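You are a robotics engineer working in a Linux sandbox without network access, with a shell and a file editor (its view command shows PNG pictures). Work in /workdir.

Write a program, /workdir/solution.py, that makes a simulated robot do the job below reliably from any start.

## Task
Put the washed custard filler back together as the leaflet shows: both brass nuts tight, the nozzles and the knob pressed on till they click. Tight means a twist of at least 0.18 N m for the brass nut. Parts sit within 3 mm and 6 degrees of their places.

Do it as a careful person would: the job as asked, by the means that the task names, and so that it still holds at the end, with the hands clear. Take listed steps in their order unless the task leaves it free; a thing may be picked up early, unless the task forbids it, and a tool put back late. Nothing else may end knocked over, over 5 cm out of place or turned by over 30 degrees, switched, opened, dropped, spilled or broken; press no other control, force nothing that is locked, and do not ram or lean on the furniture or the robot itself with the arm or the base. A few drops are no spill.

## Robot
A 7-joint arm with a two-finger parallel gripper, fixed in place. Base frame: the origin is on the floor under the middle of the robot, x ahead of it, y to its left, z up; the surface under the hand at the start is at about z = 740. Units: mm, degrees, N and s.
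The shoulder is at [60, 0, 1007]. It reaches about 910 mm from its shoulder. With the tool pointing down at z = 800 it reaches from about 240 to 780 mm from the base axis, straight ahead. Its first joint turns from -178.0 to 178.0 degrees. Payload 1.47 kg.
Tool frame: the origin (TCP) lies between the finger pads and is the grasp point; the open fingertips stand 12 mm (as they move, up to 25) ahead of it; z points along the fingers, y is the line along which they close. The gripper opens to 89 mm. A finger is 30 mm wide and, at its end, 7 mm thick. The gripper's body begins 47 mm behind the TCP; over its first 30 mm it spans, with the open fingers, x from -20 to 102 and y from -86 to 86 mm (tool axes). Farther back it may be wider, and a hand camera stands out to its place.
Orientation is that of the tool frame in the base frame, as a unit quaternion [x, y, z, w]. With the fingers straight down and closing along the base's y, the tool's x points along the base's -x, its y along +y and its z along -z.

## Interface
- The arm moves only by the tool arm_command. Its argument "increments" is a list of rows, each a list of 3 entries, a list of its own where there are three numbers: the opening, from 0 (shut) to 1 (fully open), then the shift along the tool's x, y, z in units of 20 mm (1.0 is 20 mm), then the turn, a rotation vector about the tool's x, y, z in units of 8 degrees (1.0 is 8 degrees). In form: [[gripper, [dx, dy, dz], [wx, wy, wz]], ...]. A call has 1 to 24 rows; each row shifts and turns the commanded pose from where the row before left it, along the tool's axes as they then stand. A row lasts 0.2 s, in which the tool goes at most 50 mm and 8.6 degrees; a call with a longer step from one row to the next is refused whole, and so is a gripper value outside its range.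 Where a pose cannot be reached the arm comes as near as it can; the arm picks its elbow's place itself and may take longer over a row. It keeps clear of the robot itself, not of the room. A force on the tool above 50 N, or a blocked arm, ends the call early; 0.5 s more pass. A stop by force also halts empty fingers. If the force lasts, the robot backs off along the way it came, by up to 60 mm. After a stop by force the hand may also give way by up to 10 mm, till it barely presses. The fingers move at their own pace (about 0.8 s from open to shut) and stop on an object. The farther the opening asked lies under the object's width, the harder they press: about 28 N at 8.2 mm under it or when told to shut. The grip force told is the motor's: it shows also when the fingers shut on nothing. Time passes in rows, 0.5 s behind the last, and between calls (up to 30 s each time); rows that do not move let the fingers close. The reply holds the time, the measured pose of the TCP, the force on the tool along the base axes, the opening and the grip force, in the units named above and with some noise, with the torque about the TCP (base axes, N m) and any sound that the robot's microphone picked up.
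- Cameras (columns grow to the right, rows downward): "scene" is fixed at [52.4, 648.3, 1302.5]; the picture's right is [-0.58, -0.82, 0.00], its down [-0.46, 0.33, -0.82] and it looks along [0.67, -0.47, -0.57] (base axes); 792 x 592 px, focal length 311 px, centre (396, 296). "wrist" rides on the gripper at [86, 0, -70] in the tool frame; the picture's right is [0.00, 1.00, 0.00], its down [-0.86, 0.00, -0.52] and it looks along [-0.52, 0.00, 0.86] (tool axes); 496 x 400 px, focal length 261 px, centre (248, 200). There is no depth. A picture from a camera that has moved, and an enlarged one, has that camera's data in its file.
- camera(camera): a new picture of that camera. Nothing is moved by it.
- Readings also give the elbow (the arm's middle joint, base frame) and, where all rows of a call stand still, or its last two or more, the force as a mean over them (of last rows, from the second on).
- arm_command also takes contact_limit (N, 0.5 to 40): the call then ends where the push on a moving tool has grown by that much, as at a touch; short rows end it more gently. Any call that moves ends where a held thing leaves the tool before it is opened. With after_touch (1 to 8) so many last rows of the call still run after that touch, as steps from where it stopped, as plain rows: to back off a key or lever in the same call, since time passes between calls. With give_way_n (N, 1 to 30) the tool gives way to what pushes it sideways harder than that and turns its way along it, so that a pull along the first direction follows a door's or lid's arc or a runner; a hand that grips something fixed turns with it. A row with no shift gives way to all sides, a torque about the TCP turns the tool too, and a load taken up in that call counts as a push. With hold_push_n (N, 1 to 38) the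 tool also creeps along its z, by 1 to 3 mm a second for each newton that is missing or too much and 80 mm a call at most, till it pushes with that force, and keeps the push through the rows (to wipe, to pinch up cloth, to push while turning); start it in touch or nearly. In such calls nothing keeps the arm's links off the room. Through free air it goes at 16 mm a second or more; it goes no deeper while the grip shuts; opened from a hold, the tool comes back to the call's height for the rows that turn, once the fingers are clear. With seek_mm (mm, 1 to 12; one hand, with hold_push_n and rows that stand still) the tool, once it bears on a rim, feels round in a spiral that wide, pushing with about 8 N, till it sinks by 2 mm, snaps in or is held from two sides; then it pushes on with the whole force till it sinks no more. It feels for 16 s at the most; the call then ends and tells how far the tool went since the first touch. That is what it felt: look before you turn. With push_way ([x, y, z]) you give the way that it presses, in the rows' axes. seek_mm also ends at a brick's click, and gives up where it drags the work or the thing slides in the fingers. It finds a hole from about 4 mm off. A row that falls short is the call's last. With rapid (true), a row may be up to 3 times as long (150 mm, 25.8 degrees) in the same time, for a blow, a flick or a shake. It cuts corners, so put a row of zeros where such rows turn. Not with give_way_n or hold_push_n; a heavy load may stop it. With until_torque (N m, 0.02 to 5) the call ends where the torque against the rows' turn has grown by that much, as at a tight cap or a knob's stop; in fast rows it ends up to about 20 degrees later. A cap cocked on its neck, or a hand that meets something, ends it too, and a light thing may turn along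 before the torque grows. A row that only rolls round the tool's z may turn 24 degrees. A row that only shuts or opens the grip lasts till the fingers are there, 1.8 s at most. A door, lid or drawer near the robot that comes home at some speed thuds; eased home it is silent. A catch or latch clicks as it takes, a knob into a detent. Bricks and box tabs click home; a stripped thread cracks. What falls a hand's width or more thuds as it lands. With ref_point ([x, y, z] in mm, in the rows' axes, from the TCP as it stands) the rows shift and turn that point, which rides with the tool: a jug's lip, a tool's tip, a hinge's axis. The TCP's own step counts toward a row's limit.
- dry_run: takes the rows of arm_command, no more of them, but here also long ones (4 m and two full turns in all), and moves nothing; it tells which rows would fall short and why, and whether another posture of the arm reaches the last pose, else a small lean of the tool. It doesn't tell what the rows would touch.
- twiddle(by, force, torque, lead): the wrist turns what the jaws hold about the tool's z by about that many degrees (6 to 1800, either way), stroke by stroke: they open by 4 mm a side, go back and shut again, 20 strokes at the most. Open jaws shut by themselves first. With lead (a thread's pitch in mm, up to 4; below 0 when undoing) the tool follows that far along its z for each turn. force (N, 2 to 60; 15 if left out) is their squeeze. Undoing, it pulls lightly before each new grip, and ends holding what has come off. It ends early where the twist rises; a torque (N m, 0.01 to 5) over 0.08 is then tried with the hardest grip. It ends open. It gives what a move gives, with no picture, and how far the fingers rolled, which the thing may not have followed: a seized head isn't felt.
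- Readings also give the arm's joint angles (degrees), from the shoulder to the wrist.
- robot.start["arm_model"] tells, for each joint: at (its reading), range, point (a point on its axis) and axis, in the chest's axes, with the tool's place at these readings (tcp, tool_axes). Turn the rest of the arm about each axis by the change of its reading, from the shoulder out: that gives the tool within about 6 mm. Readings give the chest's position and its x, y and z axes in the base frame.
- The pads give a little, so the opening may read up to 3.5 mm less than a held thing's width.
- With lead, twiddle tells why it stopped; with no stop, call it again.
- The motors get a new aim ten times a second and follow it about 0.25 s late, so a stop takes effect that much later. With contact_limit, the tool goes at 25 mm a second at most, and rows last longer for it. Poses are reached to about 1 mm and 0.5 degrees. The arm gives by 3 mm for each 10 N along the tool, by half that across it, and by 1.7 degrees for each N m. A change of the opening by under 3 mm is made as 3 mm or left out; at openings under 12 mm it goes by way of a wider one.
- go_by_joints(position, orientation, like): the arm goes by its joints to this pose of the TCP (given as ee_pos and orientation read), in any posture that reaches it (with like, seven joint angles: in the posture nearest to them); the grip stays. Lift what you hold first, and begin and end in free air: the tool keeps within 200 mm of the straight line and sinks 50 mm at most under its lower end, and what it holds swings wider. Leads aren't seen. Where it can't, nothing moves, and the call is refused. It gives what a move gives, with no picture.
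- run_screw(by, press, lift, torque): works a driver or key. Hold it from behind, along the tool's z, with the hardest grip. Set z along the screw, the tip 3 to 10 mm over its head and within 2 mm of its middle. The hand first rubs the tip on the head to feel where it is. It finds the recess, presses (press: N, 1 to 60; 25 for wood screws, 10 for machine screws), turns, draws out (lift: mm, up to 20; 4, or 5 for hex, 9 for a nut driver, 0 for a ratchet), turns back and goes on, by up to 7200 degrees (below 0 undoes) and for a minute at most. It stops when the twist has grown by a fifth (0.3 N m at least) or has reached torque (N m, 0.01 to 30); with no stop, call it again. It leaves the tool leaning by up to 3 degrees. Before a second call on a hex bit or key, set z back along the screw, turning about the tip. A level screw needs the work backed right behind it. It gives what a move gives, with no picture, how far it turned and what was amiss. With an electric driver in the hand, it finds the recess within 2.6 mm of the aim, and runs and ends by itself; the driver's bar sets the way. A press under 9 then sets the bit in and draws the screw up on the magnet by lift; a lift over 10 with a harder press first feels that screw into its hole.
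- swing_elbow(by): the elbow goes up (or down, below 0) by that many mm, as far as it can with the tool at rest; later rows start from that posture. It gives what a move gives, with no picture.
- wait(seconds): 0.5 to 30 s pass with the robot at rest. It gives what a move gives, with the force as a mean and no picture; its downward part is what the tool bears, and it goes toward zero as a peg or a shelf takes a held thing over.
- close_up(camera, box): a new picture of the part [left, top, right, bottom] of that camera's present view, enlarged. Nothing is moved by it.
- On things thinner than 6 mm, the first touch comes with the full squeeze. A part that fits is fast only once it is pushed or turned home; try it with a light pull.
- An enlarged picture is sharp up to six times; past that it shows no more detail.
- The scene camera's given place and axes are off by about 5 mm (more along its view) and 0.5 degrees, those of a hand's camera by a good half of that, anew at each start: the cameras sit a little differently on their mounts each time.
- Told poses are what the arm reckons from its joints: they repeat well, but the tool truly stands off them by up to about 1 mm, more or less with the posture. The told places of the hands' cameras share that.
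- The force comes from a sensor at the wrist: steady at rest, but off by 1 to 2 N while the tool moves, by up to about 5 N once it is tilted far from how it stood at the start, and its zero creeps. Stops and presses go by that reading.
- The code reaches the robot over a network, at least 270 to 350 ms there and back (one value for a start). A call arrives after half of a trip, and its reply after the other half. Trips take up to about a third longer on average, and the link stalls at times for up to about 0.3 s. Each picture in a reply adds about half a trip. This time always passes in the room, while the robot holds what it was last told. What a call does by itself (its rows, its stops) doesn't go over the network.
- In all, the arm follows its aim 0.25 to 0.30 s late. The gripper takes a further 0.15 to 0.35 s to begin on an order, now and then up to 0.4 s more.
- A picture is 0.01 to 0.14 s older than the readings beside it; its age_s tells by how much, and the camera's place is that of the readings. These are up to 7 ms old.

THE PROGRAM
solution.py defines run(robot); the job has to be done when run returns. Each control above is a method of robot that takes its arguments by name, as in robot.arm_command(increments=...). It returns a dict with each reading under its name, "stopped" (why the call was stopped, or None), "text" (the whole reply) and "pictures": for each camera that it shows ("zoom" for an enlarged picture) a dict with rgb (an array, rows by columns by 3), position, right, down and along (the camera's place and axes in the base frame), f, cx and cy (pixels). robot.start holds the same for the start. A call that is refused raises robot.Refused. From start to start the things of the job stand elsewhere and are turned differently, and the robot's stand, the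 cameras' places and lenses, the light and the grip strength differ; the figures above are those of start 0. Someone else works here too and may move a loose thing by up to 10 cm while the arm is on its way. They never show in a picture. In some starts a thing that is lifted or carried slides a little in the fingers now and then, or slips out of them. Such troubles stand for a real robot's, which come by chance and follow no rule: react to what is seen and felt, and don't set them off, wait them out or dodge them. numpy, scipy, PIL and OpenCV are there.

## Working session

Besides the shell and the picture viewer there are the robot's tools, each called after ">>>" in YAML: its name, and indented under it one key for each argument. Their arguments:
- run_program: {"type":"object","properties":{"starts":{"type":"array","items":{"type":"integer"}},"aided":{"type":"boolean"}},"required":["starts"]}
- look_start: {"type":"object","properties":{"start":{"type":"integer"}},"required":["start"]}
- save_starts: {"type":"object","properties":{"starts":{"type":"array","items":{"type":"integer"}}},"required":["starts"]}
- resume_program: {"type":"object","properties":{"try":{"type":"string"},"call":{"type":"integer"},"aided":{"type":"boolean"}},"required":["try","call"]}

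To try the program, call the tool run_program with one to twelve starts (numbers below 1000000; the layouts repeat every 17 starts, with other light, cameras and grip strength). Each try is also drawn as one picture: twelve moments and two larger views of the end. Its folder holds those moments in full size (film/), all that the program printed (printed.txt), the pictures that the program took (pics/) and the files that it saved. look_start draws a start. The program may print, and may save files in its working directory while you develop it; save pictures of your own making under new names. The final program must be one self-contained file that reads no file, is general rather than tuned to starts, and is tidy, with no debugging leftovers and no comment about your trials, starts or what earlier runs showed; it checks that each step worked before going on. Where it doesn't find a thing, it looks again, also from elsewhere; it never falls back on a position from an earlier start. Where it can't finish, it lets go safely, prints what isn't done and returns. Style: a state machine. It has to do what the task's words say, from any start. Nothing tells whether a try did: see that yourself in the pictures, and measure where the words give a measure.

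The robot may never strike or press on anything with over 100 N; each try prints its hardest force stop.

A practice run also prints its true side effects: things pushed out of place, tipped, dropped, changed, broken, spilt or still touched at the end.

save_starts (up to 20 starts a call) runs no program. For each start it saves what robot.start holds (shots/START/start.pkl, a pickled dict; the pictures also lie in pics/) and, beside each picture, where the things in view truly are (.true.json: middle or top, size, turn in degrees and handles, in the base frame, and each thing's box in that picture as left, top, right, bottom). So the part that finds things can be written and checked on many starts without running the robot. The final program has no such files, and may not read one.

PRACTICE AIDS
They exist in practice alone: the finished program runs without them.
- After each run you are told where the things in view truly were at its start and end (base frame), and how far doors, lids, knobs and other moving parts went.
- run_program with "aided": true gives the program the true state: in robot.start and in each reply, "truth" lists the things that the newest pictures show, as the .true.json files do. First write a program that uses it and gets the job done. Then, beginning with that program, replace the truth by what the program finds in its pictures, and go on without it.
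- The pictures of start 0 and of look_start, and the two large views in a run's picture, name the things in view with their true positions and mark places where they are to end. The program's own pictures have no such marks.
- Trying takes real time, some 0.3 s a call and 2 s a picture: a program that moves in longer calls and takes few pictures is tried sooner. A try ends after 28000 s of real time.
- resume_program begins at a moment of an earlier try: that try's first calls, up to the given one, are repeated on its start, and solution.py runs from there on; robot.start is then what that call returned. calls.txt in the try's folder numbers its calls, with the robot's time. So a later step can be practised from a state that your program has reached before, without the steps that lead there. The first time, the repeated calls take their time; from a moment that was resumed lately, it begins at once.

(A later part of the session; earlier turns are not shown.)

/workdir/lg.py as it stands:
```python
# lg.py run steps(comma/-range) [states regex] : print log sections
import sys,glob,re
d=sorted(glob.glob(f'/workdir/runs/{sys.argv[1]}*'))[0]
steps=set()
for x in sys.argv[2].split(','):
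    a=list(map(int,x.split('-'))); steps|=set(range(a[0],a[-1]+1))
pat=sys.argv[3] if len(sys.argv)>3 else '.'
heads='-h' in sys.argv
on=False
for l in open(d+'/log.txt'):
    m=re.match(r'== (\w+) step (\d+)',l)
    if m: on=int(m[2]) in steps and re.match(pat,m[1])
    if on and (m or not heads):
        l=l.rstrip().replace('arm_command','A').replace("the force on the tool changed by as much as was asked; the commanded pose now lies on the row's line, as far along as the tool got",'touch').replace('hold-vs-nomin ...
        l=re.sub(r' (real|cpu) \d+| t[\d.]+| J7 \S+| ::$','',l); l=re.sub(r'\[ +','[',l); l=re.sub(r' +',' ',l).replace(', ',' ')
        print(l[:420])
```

>>> run_program:
  starts: [74,30,85,87,88,90,91,93]

```text
start 74: the program ran to its end; ended at 700 s after 385 calls; force stops 0; side effects: none; picture: runs/028_start74/film.png
truly, at the start (base frame, mm): custard filler base middle [473.0, 276.0, 809.0], turned 134.0 degrees; wear plate middle [138.0, 484.0, 756.0], turned -46.0 degrees; pump gasket middle [203.0, 546.0, 755.0], turned -46.0 degrees; pump cover middle [197.0, 678.0, 759.0], turned -48.0 degrees; pump housing middle [362.0, 458.0, 752.0], turned -65.0 degrees; lobe rotor middle [246.0, 372.0, 751.0], turned 70.0 degrees; lobe rotor middle [309.0, 326.0, 751.0], turned 76.0 degrees; hopper middle [777.0, 307.0, 800.0], turned 52.0 degrees; follower plate middle [650.0, 395.0, 769.0], turned -135.0 degrees; hopper lid middle [703.0, -60.0, 757.0], turned 120.0 degrees; drip tray middle [582.0, 21.0, 750.0], turned 31.0 degrees; brass nut middle [320.0, 225.0, 747.0], turned 11.0 degrees; filling nozzle middle [502.0, 132.0, 747.0], turned -26.0 degrees; brass nut middle [187.0, 348.0, 747.0], turned -141.0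 degrees; filling nozzle middle [576.0, 112.0, 747.0], turned -49.0 degrees; dose knob middle [362.0, 164.0, 749.0], turned -138.0 degrees
truly, at the end (base frame, mm): custard filler base middle [473.0, 276.0, 809.0], turned 134.0 degrees; wear plate middle [470.0, 273.0, 823.0], turned 134.0 degrees; pump gasket middle [470.0, 273.0, 852.0], turned 134.0 degrees; pump cover middle [469.0, 273.0, 866.0], turned -46.0 degrees; pump housing middle [474.0, 277.0, 838.0], turned 134.0 degrees; hopper middle [469.0, 274.0, 922.0], turned 87.0 degrees; hopper lid middle [469.0, 274.0, 992.0], turned 149.0 degrees; drip tray middle [520.0, 323.0, 761.0], turned -46.0 degrees; brass nut middle [510.0, 231.0, 876.0], turned -46.0 degrees; filling nozzle middle [496.0, 339.0, 838.0], turned 132.0 degrees; brass nut middle [429.0, 314.0, 876.0], turned -136.0 degrees; filling nozzle middle [537.0, 297.0, 837.0], turned 134.0 degrees; dose knob middle [383.0, 265.0, 830.0], turned -121.0 degrees; hopper stand middle [655.0, 209.0, 749.0], turned 135.0 degrees
brass nut, carry: injected wall drop
The custard filler is assembled.
left 0 t 700.0 real 1498 cpu 80

start 30: the program ran to its end; ended at 1252 s after 664 calls; force stops 0; side effects: none; picture: runs/028_start30/film.png
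truly, at the start (base frame, mm): custard filler base middle [371.0, 415.0, 809.0], turned -42.0 degrees; wear plate middle [34.0, 592.0, 756.0], turned -37.0 degrees; pump gasket middle [89.0, 664.0, 755.0], turned -37.0 degrees; pump cover middle [106.0, 733.0, 765.0], turned -37.0 degrees; pump housing middle [236.0, 563.0, 752.0], turned -38.0 degrees; lobe rotor middle [213.0, 347.0, 751.0], turned -88.0 degrees; lobe rotor middle [201.0, 440.0, 751.0], turned -52.0 degrees; hopper middle [622.0, 408.0, 800.0], turned 174.0 degrees; follower plate middle [682.0, 216.0, 769.0], turned -68.0 degrees; hopper lid middle [599.0, 25.0, 757.0], turned -144.0 degrees; drip tray middle [533.0, 158.0, 750.0], turned 10.0 degrees; brass nut middle [306.0, 259.0, 747.0], turned -160.0 degrees; filling nozzle middle [377.0, 193.0, 747.0], turned -57.0 degrees; brass nut middle [35.0, 461.0, 747.0], turned -169.0 degrees; filling nozzle middle [470.0, 244.0, 747.0], turned -45.0 degrees; dose knob middle [445.0, 296.0, 749.0], turned 29.0 degrees
truly, at the end (base frame, mm): custard filler base middle [371.0, 415.0, 809.0], turned -42.0 degrees; wear plate middle [487.0, 484.0, 752.0], turned -42.0 degrees; pump gasket middle [89.0, 664.0, 755.0], turned -37.0 degrees; pump cover middle [106.0, 733.0, 765.0], turned -37.0 degrees; pump housing middle [236.0, 563.0, 752.0], turned -38.0 degrees; lobe rotor middle [213.0, 347.0, 751.0], turned -88.0 degrees; lobe rotor middle [201.0, 440.0, 751.0], turned -52.0 degrees; hopper middle [628.0, 405.0, 800.0], turned 175.0 degrees; follower plate middle [682.0, 216.0, 769.0], turned -68.0 degrees; hopper lid middle [599.0, 25.0, 757.0], turned -144.0 degrees; drip tray middle [327.0, 365.0, 761.0], turned 138.0 degrees; brass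 nut middle [306.0, 259.0, 747.0], turned -160.0 degrees; filling nozzle middle [377.0, 193.0, 747.0], turned -57.0 degrees; brass nut middle [35.0, 461.0, 747.0], turned -169.0 degrees; filling nozzle middle [476.0, 239.0, 747.0], turned -24.0 degrees; dose knob middle [460.0, 432.0, 830.0], turned -12.0 degrees
dose knob, approach: it does not lie as it seemed to
dose knob, approach: it does not lie as it seemed to
dose knob, approach: it does not lie as it seemed to
dose knob, approach: it does not lie as it seemed to
dose knob, approach: it does not lie as it seemed to
dose knob, approach: it does not lie as it seemed to
dose knob, approach: it does not lie as it seemed to
dose knob, approach: it does not lie as it seemed to
dose knob, approach: it does not lie as it seemed to
dose knob, set_down: it still lies badly
wear plate, carry: injected wall drop
wear plate, drag: it is still hemmed in
wear plate, drag: it is still hemmed in
wear plate, choose: there is no way to grip it
wear plate, choose: there is no way to grip it
wear plate, choose: there is no way to grip it
wear plate, choose: there is no way to grip it
wear plate, choose: there is no way to grip it
wear plate, choose: there is no way to grip it
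wear plate, choose: there is no way to grip it
wear plate, choose: there is no way to grip it
Not done: wear plate, lobe rotor, lobe rotor, pump housing, pump gasket, pump cover, brass nut, brass nut, filling nozzle, filling nozzle, hopper, follower plate, hopper lid
left 13 t 1252.1 real 1898 cpu 361

start 85: the program ran to its end; ended at 1042 s after 539 calls; force stops 0; side effects: none; picture: runs/028_start85/film.png
truly, at the start (base frame, mm): custard filler base middle [501.0, 19.0, 809.0], turned -92.0 degrees; wear plate middle [388.0, 401.0, 756.0], turned -93.0 degrees; pump gasket middle [478.0, 396.0, 755.0], turned -93.0 degrees; pump cover middle [568.0, 391.0, 765.0], turned -93.0 degrees; pump housing middle [558.0, 224.0, 752.0], turned -85.0 degrees; lobe rotor middle [361.0, 251.0, 751.0], turned 105.0 degrees; lobe rotor middle [473.0, 197.0, 751.0], turned 168.0 degrees; hopper middle [712.0, -157.0, 800.0], turned 28.0 degrees; follower plate middle [598.0, -330.0, 769.0], turned -77.0 degrees; hopper lid middle [389.0, -374.0, 757.0], turned -37.0 degrees; drip tray middle [428.0, -232.0, 750.0], turned -3.0 degrees; brass nut middle [348.0, 184.0, 747.0], turned 75.0 degrees; filling nozzle middle [356.0, -109.0, 747.0], turned -83.0 degrees; brass nut middle [352.0, 40.0, 747.0], turned 51.0 degrees; filling nozzle middle [363.0, -152.0, 747.0], turned -94.0 degrees; dose knob middle [478.0, -109.0, 749.0], turned 13.0 degrees
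truly, at the end (base frame, mm): custard filler base middle [501.0, 19.0, 809.0], turned -92.0 degrees; pump gasket middle [478.0, 396.0, 755.0], turned -93.0 degrees; pump cover middle [568.0, 391.0, 765.0], turned -93.0 degrees; pump housing middle [558.0, 224.0, 752.0], turned -85.0 degrees; lobe rotor middle [361.0, 251.0, 751.0], turned 105.0 degrees; lobe rotor middle [473.0, 197.0, 751.0], turned 168.0 degrees; hopper middle [712.0, -157.0, 800.0], turned 28.0 degrees; follower plate middle [598.0, -330.0, 769.0], turned -77.0 degrees; hopper lid middle [389.0, -374.0, 757.0], turned -37.0 degrees; drip tray middle [434.0, 20.0, 761.0], turned 88.0 degrees; brass nut middle [348.0, 184.0, 747.0], turned 75.0 degrees; filling nozzle middle [356.0, -109.0, 747.0], turned -83.0 degrees; brass nut middle [352.0, 40.0, 747.0], turned 51.0 degrees; filling nozzle middle [363.0, -152.0, 747.0], turned -94.0 degrees; dose knob middle [571.0, -38.0, 830.0], turned 92.0 degrees; hopper stand middle [561.0, -165.0, 749.0], turned 90.0 degrees
drip tray, pick: the fingers met something
wear plate, carry: injected wall drop
wear plate, search: it is not to be seen
wear plate, search: it is not to be seen
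wear plate, search: it is not to be seen
wear plate, search: it is not to be seen
wear plate, approach: it is not where it was
wear plate, search: it is not to be seen
wear plate, pick: it does not lie as it seemed to
wear plate, search: it is not to be seen
wear plate, search: it is not to be seen
wear plate, search: it is not to be seen
Not done: wear plate, lobe rotor, lobe rotor, pump housing, pump gasket, pump cover, brass nut, brass nut, filling nozzle, filling nozzle, hopper, follower plate, hopper lid
left 13 t 1040.9 real 2217 cpu 886

start 87: the program ran to its end; ended at 926 s after 526 calls; force stops 0; side effects: none; picture: runs/028_start87/film.png
truly, at the start (base frame, mm): custard filler base middle [546.0, -30.0, 809.0], turned -90.0 degrees; wear plate middle [405.0, 330.0, 756.0], turned -94.0 degrees; pump gasket middle [495.0, 323.0, 755.0], turned -94.0 degrees; pump cover middle [594.0, 355.0, 765.0], turned -77.0 degrees; pump housing middle [607.0, 150.0, 752.0], turned -79.0 degrees; lobe rotor middle [426.0, 105.0, 751.0], turned 170.0 degrees; lobe rotor middle [407.0, 165.0, 751.0], turned -92.0 degrees; hopper middle [775.0, -198.0, 800.0], turned -77.0 degrees; follower plate middle [654.0, -391.0, 769.0], turned 58.0 degrees; hopper lid middle [462.0, -424.0, 757.0], turned 92.0 degrees; drip tray middle [469.0, -311.0, 750.0], turned 8.0 degrees; brass nut middle [409.0, -1.0, 747.0], turned -67.0 degrees; filling nozzle middle [444.0, -154.0, 747.0], turned -86.0 degrees; brass nut middle [488.0, 194.0, 747.0], turned -22.0 degrees; filling nozzle middle [463.0, -223.0, 747.0], turned -73.0 degrees; dose knob middle [396.0, -53.0, 749.0], turned 83.0 degrees
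truly, at the end (base frame, mm): custard filler base middle [546.0, -30.0, 809.0], turned -90.0 degrees; wear plate middle [551.0, -30.0, 823.0], turned 90.0 degrees; pump gasket middle [551.0, -30.0, 852.0], turned -90.0 degrees; pump cover middle [550.0, -31.0, 866.0], turned -90.0 degrees; pump housing middle [544.0, -31.0, 838.0], turned -90.0 degrees; hopper middle [550.0, -31.0, 922.0], turned -90.0 degrees; hopper lid middle [550.0, -31.0, 992.0], turned 136.0 degrees; drip tray middle [478.0, -31.0, 761.0], turned -90.0 degrees; brass nut middle [550.0, -88.0, 876.0], turned -59.0 degrees; filling nozzle middle [486.0, -1.0, 838.0], turned -90.0 degrees; brass nut middle [550.0, 28.0, 876.0], turned -30.0 degrees; filling nozzle middle [486.0, -61.0, 838.0], turned -90.0 degrees; dose knob middle [618.0, -85.0, 830.0], turned -24.0 degrees; hopper stand middle [611.0, -215.0, 749.0], turned 90.0 degrees; leaflet middle [770.0, 190.0, 873.0], turned -90.0 degrees
lobe rotor, carry: injected wall drop
lobe rotor, carry: stopped in row 9: the held thing left the tool; the commanded pose is now the measured one
pump gasket, carry: stopped in row 5: the held thing left the tool; the commanded pose is now the measured one
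pump gasket, search: it is not to be seen
pump gasket, set_down: stopped in row 9: the held thing left the tool; the commanded pose is now the measured one
The custard filler is assembled.
left 0 t 925.4 real 1906 cpu 179

start 88: the program ran to its end; ended at 900 s after 512 calls; force stops 0; side effects: none; picture: runs/028_start88/film.png
truly, at the start (base frame, mm): custard filler base middle [497.0, 303.0, 809.0], turned -44.0 degrees; wear plate middle [117.0, 464.0, 756.0], turned -43.0 degrees; pump gasket middle [179.0, 529.0, 755.0], turned -43.0 degrees; pump cover middle [181.0, 646.0, 761.0], turned 174.0 degrees; pump housing middle [398.0, 479.0, 752.0], turned -53.0 degrees; lobe rotor middle [216.0, 363.0, 751.0], turned -1.0 degrees; lobe rotor middle [333.0, 419.0, 751.0], turned -165.0 degrees; hopper middle [803.0, 267.0, 800.0], turned 164.0 degrees; follower plate middle [844.0, 71.0, 769.0], turned -163.0 degrees; hopper lid middle [682.0, -19.0, 757.0], turned 134.0 degrees; drip tray middle [582.0, 26.0, 750.0], turned 48.0 degrees; brass nut middle [252.0, 296.0, 747.0], turned -19.0 degrees; filling nozzle middle [490.0, 91.0, 747.0], turned -42.0 degrees; brass nut middle [576.0, 176.0, 747.0], turned 158.0 degrees; filling nozzle middle [554.0, 82.0, 747.0], turned -51.0 degrees; dose knob middle [333.0, 219.0, 749.0], turned -14.0 degrees
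truly, at the end (base frame, mm): custard filler base middle [497.0, 303.0, 809.0], turned -44.0 degrees; wear plate middle [500.0, 306.0, 823.0], turned 136.0 degrees; pump gasket middle [500.0, 307.0, 852.0], turned 136.0 degrees; pump cover middle [500.0, 306.0, 866.0], turned 136.0 degrees; pump housing middle [496.0, 302.0, 838.0], turned -44.0 degrees; hopper middle [501.0, 306.0, 922.0], turned -178.0 degrees; hopper lid middle [501.0, 306.0, 992.0], turned 166.0 degrees; drip tray middle [450.0, 254.0, 761.0], turned 136.0 degrees; brass nut middle [458.0, 346.0, 876.0], turned -44.0 degrees; filling nozzle middle [434.0, 280.0, 838.0], turned -44.0 degrees; brass nut middle [541.0, 266.0, 876.0], turned -133.0 degrees; dose knob middle [586.0, 317.0, 830.0], turned -23.0 degrees; hopper stand middle [655.0, 209.0, 749.0], turned 135.0 degrees
drip tray, pick: the fingers met something
wear plate, carry: injected wall drop
pump gasket, carry: injected wall drop
filling nozzle, align: it has shifted
The custard filler is assembled.
left 0 t 900.3 real 1730 cpu 122

start 90: the program ran to its end; ended at 951 s after 518 calls; force stops 0; side effects: none; picture: runs/028_start90/film.png
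truly, at the start (base frame, mm): custard filler base middle [405.0, 365.0, 809.0], turned -53.0 degrees; wear plate middle [80.0, 565.0, 756.0], turned -37.0 degrees; pump gasket middle [134.0, 637.0, 755.0], turned -37.0 degrees; pump cover middle [152.0, 727.0, 765.0], turned 136.0 degrees; pump housing middle [302.0, 568.0, 752.0], turned -42.0 degrees; lobe rotor middle [183.0, 492.0, 751.0], turned 151.0 degrees; lobe rotor middle [241.0, 422.0, 751.0], turned -175.0 degrees; hopper middle [611.0, 336.0, 805.0], turned -45.0 degrees; follower plate middle [791.0, 206.0, 769.0], turned 39.0 degrees; hopper lid middle [593.0, -22.0, 757.0], turned 10.0 degrees; drip tray middle [615.0, 174.0, 750.0], turned 25.0 degrees; brass nut middle [192.0, 366.0, 747.0], turned -110.0 degrees; filling nozzle middle [453.0, 213.0, 747.0], turned -44.0 degrees; brass nut middle [57.0, 479.0, 747.0], turned -78.0 degrees; filling nozzle middle [484.0, 135.0, 747.0], turned -60.0 degrees; dose knob middle [520.0, 466.0, 749.0], turned -123.0 degrees
truly, at the end (base frame, mm): custard filler base middle [405.0, 365.0, 809.0], turned -53.0 degrees; wear plate middle [408.0, 367.0, 823.0], turned -53.0 degrees; pump gasket middle [134.0, 637.0, 755.0], turned -37.0 degrees; pump cover middle [152.0, 727.0, 765.0], turned 136.0 degrees; pump housing middle [302.0, 568.0, 752.0], turned -42.0 degrees; lobe rotor middle [183.0, 492.0, 751.0], turned 151.0 degrees; lobe rotor middle [241.0, 422.0, 751.0], turned -175.0 degrees; hopper middle [611.0, 336.0, 805.0], turned -45.0 degrees; follower plate middle [791.0, 206.0, 769.0], turned 39.0 degrees; hopper lid middle [593.0, -22.0, 757.0], turned 10.0 degrees; drip tray middle [351.0, 324.0, 761.0], turned -53.0 degrees; brass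 nut middle [192.0, 366.0, 747.0], turned -110.0 degrees; filling nozzle middle [453.0, 213.0, 747.0], turned -44.0 degrees; brass nut middle [57.0, 479.0, 747.0], turned -78.0 degrees; filling nozzle middle [484.0, 135.0, 747.0], turned -60.0 degrees; dose knob middle [495.0, 364.0, 830.0], turned -145.0 degrees
dose knob, pick: the fingers met something
dose knob, set_down: it still lies badly
drip tray, lift: it slipped out of the fingers
wear plate, insert: it slipped out of the fingers
wear plate, approach: it is not where it was
wear plate, search: it is not to be seen
wear plate, search: it is not to be seen
wear plate, search: it is not to be seen
wear plate, pick: it is not where it was
wear plate, search: it is not to be seen
wear plate, search: it is not to be seen
wear plate, approach: it is not where it was
wear plate, search: it is not to be seen
wear plate, approach: it is not where it was
Not done: wear plate, lobe rotor, lobe rotor, pump housing, pump gasket, pump cover, brass nut, brass nut, filling nozzle, filling nozzle, hopper, follower plate, hopper lid
left 13 t 951.1 real 2040 cpu 776

start 91: the program ran to its end; ended at 876 s after 448 calls; force stops 1, the hardest at 56 N; side effects: none; picture: runs/028_start91/film.png
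truly, at the start (base frame, mm): custard filler base middle [473.0, 276.0, 809.0], turned 134.0 degrees; wear plate middle [138.0, 484.0, 756.0], turned -46.0 degrees; pump gasket middle [203.0, 546.0, 755.0], turned -46.0 degrees; pump cover middle [197.0, 678.0, 759.0], turned -48.0 degrees; pump housing middle [362.0, 458.0, 752.0], turned -65.0 degrees; lobe rotor middle [246.0, 372.0, 751.0], turned 70.0 degrees; lobe rotor middle [309.0, 326.0, 751.0], turned 76.0 degrees; hopper middle [777.0, 307.0, 800.0], turned 52.0 degrees; follower plate middle [650.0, 395.0, 769.0], turned -135.0 degrees; hopper lid middle [703.0, -60.0, 757.0], turned 120.0 degrees; drip tray middle [582.0, 21.0, 750.0], turned 31.0 degrees; brass nut middle [320.0, 225.0, 747.0], turned 11.0 degrees; filling nozzle middle [502.0, 132.0, 747.0], turned -26.0 degrees; brass nut middle [187.0, 348.0, 747.0], turned -141.0 degrees; filling nozzle middle [576.0, 112.0, 747.0], turned -49.0 degrees; dose knob middle [362.0, 164.0, 749.0], turned -138.0 degrees
truly, at the end (base frame, mm): custard filler base middle [473.0, 276.0, 809.0], turned 134.0 degrees; wear plate middle [471.0, 273.0, 823.0], turned -46.0 degrees; pump gasket middle [332.0, 220.0, 742.0], turned -48.0 degrees; pump cover middle [197.0, 678.0, 759.0], turned -48.0 degrees; pump housing middle [475.0, 277.0, 838.0], turned 134.0 degrees; lobe rotor middle [482.0, 260.0, 837.0], turned 44.0 degrees; lobe rotor middle [458.0, 285.0, 837.0], turned -1.0 degrees; hopper middle [777.0, 307.0, 800.0], turned 52.0 degrees; follower plate middle [650.0, 395.0, 769.0], turned -135.0 degrees; hopper lid middle [703.0, -60.0, 757.0], turned 120.0 degrees; drip tray middle [520.0, 323.0, 761.0], turned 134.0 degrees; brass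 nut middle [320.0, 225.0, 747.0], turned 11.0 degrees; filling nozzle middle [522.0, 192.0, 747.0], turned 139.0 degrees; brass nut middle [187.0, 348.0, 747.0], turned -141.0 degrees; filling nozzle middle [604.0, 107.0, 747.0], turned -28.0 degrees; dose knob middle [383.0, 265.0, 830.0], turned -127.0 degrees
drip tray, pick: the fingers met something
wear plate, carry: injected wall drop
lobe rotor, carry: injected wall drop
pump housing, carry: injected wall drop
pump gasket, carry: injected wall drop
pump gasket, choose: there is no way to grip it
pump gasket, choose: there is no way to grip it
pump gasket, choose: there is no way to grip it
pump gasket, choose: there is no way to grip it
pump gasket, choose: there is no way to grip it
pump gasket, choose: there is no way to grip it
pump gasket, choose: there is no way to grip it
pump gasket, choose: there is no way to grip it
pump gasket, choose: there is no way to grip it
pump gasket, choose: there is no way to grip it
Not done: pump gasket, pump cover, brass nut, brass nut, filling nozzle, filling nozzle, hopper, follower plate, hopper lid
left 9 t 875.8 real 1370 cpu 204

start 93: the program ran to its end; ended at 1079 s after 569 calls; force stops 0; side effects: none; picture: runs/028_start93/film.png
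truly, at the start (base frame, mm): custard filler base middle [409.0, 350.0, 809.0], turned 141.0 degrees; wear plate middle [49.0, 527.0, 756.0], turned -39.0 degrees; pump gasket middle [105.0, 597.0, 755.0], turned -39.0 degrees; pump cover middle [162.0, 667.0, 765.0], turned -39.0 degrees; pump housing middle [293.0, 528.0, 752.0], turned -59.0 degrees; lobe rotor middle [248.0, 391.0, 751.0], turned 110.0 degrees; lobe rotor middle [174.0, 477.0, 751.0], turned -17.0 degrees; hopper middle [745.0, 339.0, 791.0], turned 114.0 degrees; follower plate middle [770.0, 164.0, 769.0], turned 13.0 degrees; hopper lid middle [584.0, 22.0, 757.0], turned 133.0 degrees; drip tray middle [502.0, 101.0, 750.0], turned 55.0 degrees; brass nut middle [340.0, 203.0, 747.0], turned -45.0 degrees; filling nozzle middle [419.0, 170.0, 747.0], turned -32.0 degrees; brass nut middle [228.0, 309.0, 747.0], turned -63.0 degrees; filling nozzle middle [473.0, 159.0, 747.0], turned -45.0 degrees; dose knob middle [574.0, 440.0, 749.0], turned 66.0 degrees
truly, at the end (base frame, mm): custard filler base middle [409.0, 350.0, 809.0], turned 141.0 degrees; wear plate middle [406.0, 347.0, 823.0], turned 141.0 degrees; pump gasket middle [406.0, 347.0, 852.0], turned 141.0 degrees; pump cover middle [406.0, 346.0, 866.0], turned -39.0 degrees; pump housing middle [410.0, 352.0, 838.0], turned 141.0 degrees; hopper middle [406.0, 346.0, 922.0], turned 66.0 degrees; hopper lid middle [406.0, 347.0, 992.0], turned -178.0 degrees; drip tray middle [450.0, 403.0, 761.0], turned -39.0 degrees; brass nut middle [361.0, 383.0, 876.0], turned -39.0 degrees; filling nozzle middle [470.0, 378.0, 838.0], turned 141.0 degrees; brass nut middle [451.0, 310.0, 876.0], turned -70.0 degrees; filling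 nozzle middle [423.0, 416.0, 838.0], turned 142.0 degrees; dose knob middle [321.0, 328.0, 830.0], turned 127.0 degrees; hopper stand middle [601.0, 276.0, 749.0], turned 153.0 degrees
dose knob, approach: it does not lie as it seemed to
dose knob, approach: it does not lie as it seemed to
dose knob, set_down: stopped in row 13: the held thing left the tool; the commanded pose is now the measured one
pump cover, carry: injected wall drop
filling nozzle, carry: injected wall drop
filling nozzle, carry: injected wall drop
The custard filler is assembled.
left 0 t 1078.6 real 2092 cpu 194
```

```bash
cd /workdir && python3 lg.py 028_start90 2 | cut -c1-230 | head -90
```

```text
== choose step 2 wear plate call 188
== approach step 2 wear plate call 188
 #190 A[24] p[119.4 543.2 865.4] F[-0.1 -0.1 0.2] T[0.03 -0.01 0.0] w72.0 g0.2
 #191 A[5] p[79.4 564.2 856.8] F[0.2 0.0 0.4] T[0.01 0.03 -0.01] w72.0 g0.1
 fit WEAR_PLATE v[192] score 0.85 n349 at [78.58 565.26 757.62] moved [-0.25 0.37 -1.99] [-0.13 -0.76 -0.25]
 fit WEAR_PLATE v[192] score 0.85 n349 at [78.58 565.26 757.62] moved [-0.25 0.37 -1.99] [-0.13 -0.75 -0.25]
 #193 A[3] p[78.2 565.0 800.1] F[0.0 0.3 0.1] T[-0.03 0.0 0.0] w72.0 g0.2
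== pick step 2 wear plate call 193
 fit WEAR_PLATE v[194] score 0.78 n343 at [78.56 565.37 757.57] moved [-0.02 0.11 -0.05] [0.15 -0.08 0. ]
 fit WEAR_PLATE v[194] score 0.78 n343 at [78.56 565.37 757.57] moved [-0.02 0.11 -0.05] [0.15 -0.08 0. ]
 #195 A[6] {cl: 5} p[78.4 564.9 775.7] F[-0.1 0.1 0.5] T[0.0 -0.02 0.0] w72.0 g0.1
 #196 A[3] p[78.6 564.8 775.8] F[0.13 0.1 0.21] T[-0.09 -0.01 0.02] w58.0 g27.2
== lift step 2 wear plate call 196 H [0.36 0. 0.26] [0. 0. 0.] to-seat [-354.1 -148.48 -64.57] [-0.35 -0.16 16.22]
 #197 A[4] p[78.3 564.3 815.1] F[-0.1 -0.2 -4.0] T[0.03 -0.01 -0.01] w58.0 g27.5
 fit WEAR_PLATE v[198] score 0.76 n299 at [78.06 565.46 797.28] moved [0.19 -0.58 -0.22] [0.02 0.42 -0.05]
 fit WEAR_PLATE v[198] score 0.76 n300 at [78.08 565.45 797.24] moved [0.21 -0.59 -0.26] [-0.09 0.5 -0.05]
== carry step 2 wear plate call 198 H [-0.25 -0.27 0.48] [0.24 0.35 0.05] to-seat [-354.72 -148.13 -24.86] [-0.6 0.17 16.17]
 #200 A[14] p[407.2 367.1 917.0] F[0.1 0.2 -3.8] T[-0.02 0.02 -0.01] w58.0 g28.4
== align step 2 wear plate call 200 H [-0.25 -0.27 0.48] [0.24 0.35 0.05] to-seat [0.1 0.42 75.51] [0.03 0.16 -0.02]
 fit WEAR_PLATE v[201] score 0.76 n296 at [406.94 367.58 896.15] moved [0. 0.12 -2.05] [0.62 0.36 -0.38]
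 fit WEAR_PLATE v[201] score 0.79 n299 at [407.02 367.48 895.78] moved [0.07 0.02 -2.41] [0.55 0.24 -0.38]
 fit BASE v[202] score 0.67 n379 at [403.78 365.84 809.12] moved [0.2 1.31 0.13] [-0.03 -0.04 0.09]
 fit BASE v[202] score 0.68 n378 at [403.81 365.89 809.06] moved [0.23 1.36 0.07] [-0.11 -0.12 0.06]
 #203 A[3] {cl: 12} p[406.9 368.9 905.8] F[0.2 0.1 -3.6] T[0.0 0.02 -0.01] w58.0 g27.6
== insert step 2 wear plate call 203 H [-0.37 -0.25 2.53] [0.16 1.06 0.43] to-seat [-0.27 0.3 62.14] [0.14 0.06 0.18]
 #204 A[16] {cl: 6} p[405.3 368.3 884.1] F[0.2 -0.1 0.4] T[0.02 0.02 0.0] w30.4 g2.4 :: row 7: the held thing left the tool; the commanded pose is now the measured one
 #205 A[11] {cl: 6} p[405.0 368.9 870.6] F[0.5 -0.3 0.8] T[0.01 0.08 0.0] w0.0 g20.2 :: row 6: touch
!! wear plate insert: it slipped out of the fingers
== recover step 2 wear plate call 205 H [-0.37 -0.25 2.53] [0.16 1.06 0.43] to-seat [-1.18 -1.74 26.96] [-0.26 -0.4 0.18]
 #206 A[1] p[405.1 369.0 870.6] F[0.18 -0.11 0.66] T[0.01 0.06 0.0] w0.0 g22.4
 #207 A[3] p[404.3 368.5 869.3] F[0.14 -0.2 0.73] T[0.01 0.02 -0.01] w72.0 g0.1
 #208 A[4] p[404.1 368.8 950.1] F[0.2 0.1 0.2] T[0.01 0.02 -0.01] w72.0 g0.0
== search step 2 wear plate call 208
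 #210 A[15] p[417.7 303.8 959.6] F[-0.1 0.3 0.1] T[-0.02 -0.02 -0.03] w88.8 g0.1
 #213 A[5] p[340.2 377.2 959.2] F[0.4 0.2 0.0] T[-0.02 0.05 0.0] w88.8 g0.1
 fit HOUSING v[211 214] score 0.60 n1040 at [301.24 570.04 752.44] moved [0.48 0.61 0.01] [0.03 -0.02 0.28]
 fit GASKET v[211 214] score 0.44 n121 at [133.03 638.67 754.65] moved [-0.1 1.53 0.17] [-0.02 -0.02 0.21]
 fit FOLLOWER v[211 214] score 0.55 n49 at [792.26 206.89 769.72] moved [0.79 -0.86 0.19] [0.01 0. 0. ]
 fit LID v[211 214] score 0.00 n0 at [593.06 -19.96 757.45] moved [0. 0. 0.] [0. 0. 0.]
 fit COVER v[211 214] score 0.00 n0 at [151.06 728.81 764.39] moved [0. 0. 0.] [0. 0. 0.]
 fit HOPPER v[211 214] score 0.56 n417 at [613.1 335.08 801.28] moved [1.45 -1.45 0.48] [-0.07 0.04 -0. ]
 fit ROTOR v[211 214] score 0.54 n451 at [239.84 423.38 751.59] moved [-0.04 0.32 0.11] [-0. 0.01 0.02]
 fit ROTOR v[211 214] score 0.61 n344 at [181.88 494.38 751.63] moved [-0.21 1.56 0.16] [0.01 0. 0.05]
 fit NUT v[211 214] score 0.63 n94 at [190.12 367.69 747.42] moved [-0.36 1.1 -0.01] [-0. 0. -0.]
 fit NUT v[211 214] score 0.69 n135 at [54.59 481.68 747.66] moved [-1.06 1.1 0.21] [-0. -0. -0.]
 fit NOZZLE v[211 214] score 0.49 n528 at [452.08 213.79 747.42] moved [-0.24 -0.45 0.03] [-0. -0.01 0.08]
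 fit NOZZLE v[211 214] score 0.43 n452 at [482.37 136.15 747.45] moved [-1.81 -1.36 0.1 ] [-0.01 0. 0.13]
 fit WEAR_PLATE v[211 214] score 0.27 n718 at [453.4 569.08 743.44] moved [3.06 3.71 0.01] [0.01 -0.02 -2.55]
 fit WEAR_PLATE v[211 214] score 0.44 n688 at [453.33 567.39 755.34] moved [3. 2.02 -1.59] [15.91 -10.96 -1.54]
 fit WEAR_PLATE v[211 214] score 0.49 n683 at [416.59 539.55 794.66] moved [-0.75 0.71 -0. ] [-0.1 0.08 -1.28]
 fit WEAR_PLATE v[211 214] score 0.53 n562 at [418.14 540.19 791.95] moved [0.8 1.34 -2.72] [0.31 0.42 -1.04]
 fit WEAR_PLATE v[211 214] score 0.36 n616 at [440.7 559.22 786.47] moved [-0.13 -1.9 -0.04] [0.02 -0.04 1.17]
 fit WEAR_PLATE v[211 214] score 0.40 n616 at [442.85 560.93 782.09] moved [2.02 -0.2 -4.42] [6.31 -10.98 1.17]
 fit WEAR_PLATE v[211 214] score 0.32 n411 at [461.5 512.03 828.08] moved [-1.4 -1.01 -0.04] [0.03 0.07 -1.2 ]
 fit WEAR_PLATE v[211 214] score 0.33 n412 at [462.58 512.85 828.22] moved [-0.32 -0.18 0.1 ] [0.12 1.47 -2.68]
 fit WEAR_PLATE v[211 214] score 0.35 n540 at [465.54 505.17 832.29] moved [0.57 -1.12 -0.05] [0.09 -0.16 -2.27]
 fit WEAR_PLATE v[211 214] score 0.35 n409 at [466.85 507.47 830.29] moved [1.89 1.18 -2.05] [2.52 1.62 -8.25]
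 fit WEAR_PLATE v[211 214] score 0.08 n634 at [459.71 518.89 743.43] moved [-2.94 -2.9 -0. ] [0. -0. 3.33]
 fit WEAR_PLATE v[211 214] score 0.34 n445 at [464.27 522.58 809.86] moved [1.62 0.8 -2.44] [0.95 1.23 -1.75]
 fit WEAR_PLATE v[211 214] score 0.36 n587 at [441.03 559.88 785.53] moved [-1.59 -1.69 -0.01] [0.02 -0.03 -2.33]
 fit WEAR_PLATE v[211 214] score 0.40 n598 at [443.96 561.83 778.92] moved [1.34 0.26 -6.62] [10.16 -6.91 -1.78]
 fit WEAR_PLATE v[211 214] score 0.07 n583 at [466.65 509.55 743.42] moved [-2.63 0.55 -0.01] [-0.01 -0. 4.08]
 fit WEAR_PLATE v[211 214] score 0.34 n423 at [469.56 510.25 821.22] moved [0.28 1.25 -1.77] [-1.33 -1.74 1.42]
 fit WEAR_PLATE v[211 214] score 0.28 n717 at [454.73 569.36 743.43] moved [-0.59 2.59 0. ] [0.01 -0.03 3.74]
 fit WEAR_PLATE v[211 214] score 0.33 n576 at [457.91 570.83 762.15] moved [2.59 4.05 -7.52] [3.79 -2.26 2.54]
 fit WEAR_PLATE v[211 214] score 0.19 n248 at [314.31 570.5 743.43] moved [-1.92 1.62 0. ] [0. 0. 0.52]
 fit WEAR_PLATE v[211 214] score 0.34 n418 at [314.5 565.13 764.36] moved [-1.73 -3.75 -0.67] [-4.41 0.16 3.66]
 fit WEAR_PLATE v[214 211] score 0.46 n214 at [136.41 575.6 755.43] moved [-2.88 4.41 0. ] [0.02 0.02 -0.48]
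 fit WEAR_PLATE v[214 211] score 0.60 n194 at [141.94 574.79 765.03] moved [2.65 3.61 9.6 ] [3.98 7.74 0.17]
 fit WEAR_PLATE v[214 211] score 0.21 n626 at [196.87 465.74 755.47] moved [-0.52 0.56 0.03] [-0.01 0.02 0.03]
 fit WEAR_PLATE v[214 211] score 0.22 n633 at [197.32 465.59 756.35] moved [-0.07 0.41 0.92] [-3.91 2.81 -0.02]
 fit WEAR_PLATE v[214 211] score 0.55 n178 at [192.81 649.7 755.45] moved [-5.79 -0.75 0.02] [0.02 0.01 1.04]
 fit WEAR_PLATE v[214 211] score 0.68 n169 at [192.81 650.1 759.04] moved [-5.79 -0.34 3.61] [7.28 5.8 -0.1 ]
 fit WEAR_PLATE v[214 211] score 0.37 n227 at [124.15 559.28 755.42] moved [-1.02 -0.58 -0.01] [0.02 0.02 1.94]
 fit WEAR_PLATE v[214 211] score 0.53 n209 at [121.84 561.36 755.94] moved [-3.32 1.5 0.51] [7.88 5.85 -0.24]
 fit WEAR_PLATE v[214 211] score 0.46 n177 at [204.6 664.92 755.43] moved [-3.89 1.73 -0. ] [0.02 0.02 1.11]
 fit WEAR_PLATE v[214 211] score 0.61 n160 at [207.39 670.87 757.71] moved [-1.1 7.68 2.28] [6.08 6.73 1.07]
 fit WEAR_PLATE v[214 211] score 0.18 n618 at [208.24 453.65 755.44] moved [-4.73 1.17 0.01] [-0.01 0.01 2.58]
 fit WEAR_PLATE v[214 211] score 0.20 n633 at [205.95 454.48 751.97] moved [-7.01 2.01 -3.46] [-7.31 5.05 2.49]
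== choose step 2 wear plate call 214
== approach step 2 wear plate call 214
 #216 A[12] p[196.4 644.5 855.1] F[0.2 0.3 0.0] T[-0.03 0.02 0.0] w72.0 g0.1
 fit GASKET v[217] score 0.79 n315 at [132.75 637.42 755.81] moved [-0.37 0.28 1.34] [0.12 0.07 -0.07]
 fit GASKET v[217] score 0.79 n317 at [132.75 637.42 755.81] moved [-0.37 0.28 1.33] [0.12 0.07 -0.07]
 fit COVER v[218] score 0.76 n467 at [151.13 727.83 765.61] moved [0.08 -0.98 1.22] [0.07 -0.17 0.03]
 fit COVER v[218] score 0.76 n467 at [151.13 727.83 765.61] moved [0.07 -0.98 1.22] [0.07 -0.17 0.03]
 fit WEAR_PLATE v[219] score 0.21 n295 at [191.85 657.19 758.94] moved [-0.96 7.08 -0.09] [-9.34 -3.37 1.74]
 fit WEAR_PLATE v[219] score 0.35 n348 at [188.4 659.99 764.33] moved [-4.42 9.88 5.29] [-6.17 -6.41 1.49]
!! wear plate approach: it is not where it was
== recover step 2 wear plate call 219Traceback (most recent call last):
  File "/workdir/lg.py", line 16, in <module>
    print(l[:420])
    ~~~~~^^^^^^^^^
BrokenPipeError: [Errno 32] Broken pipe
```

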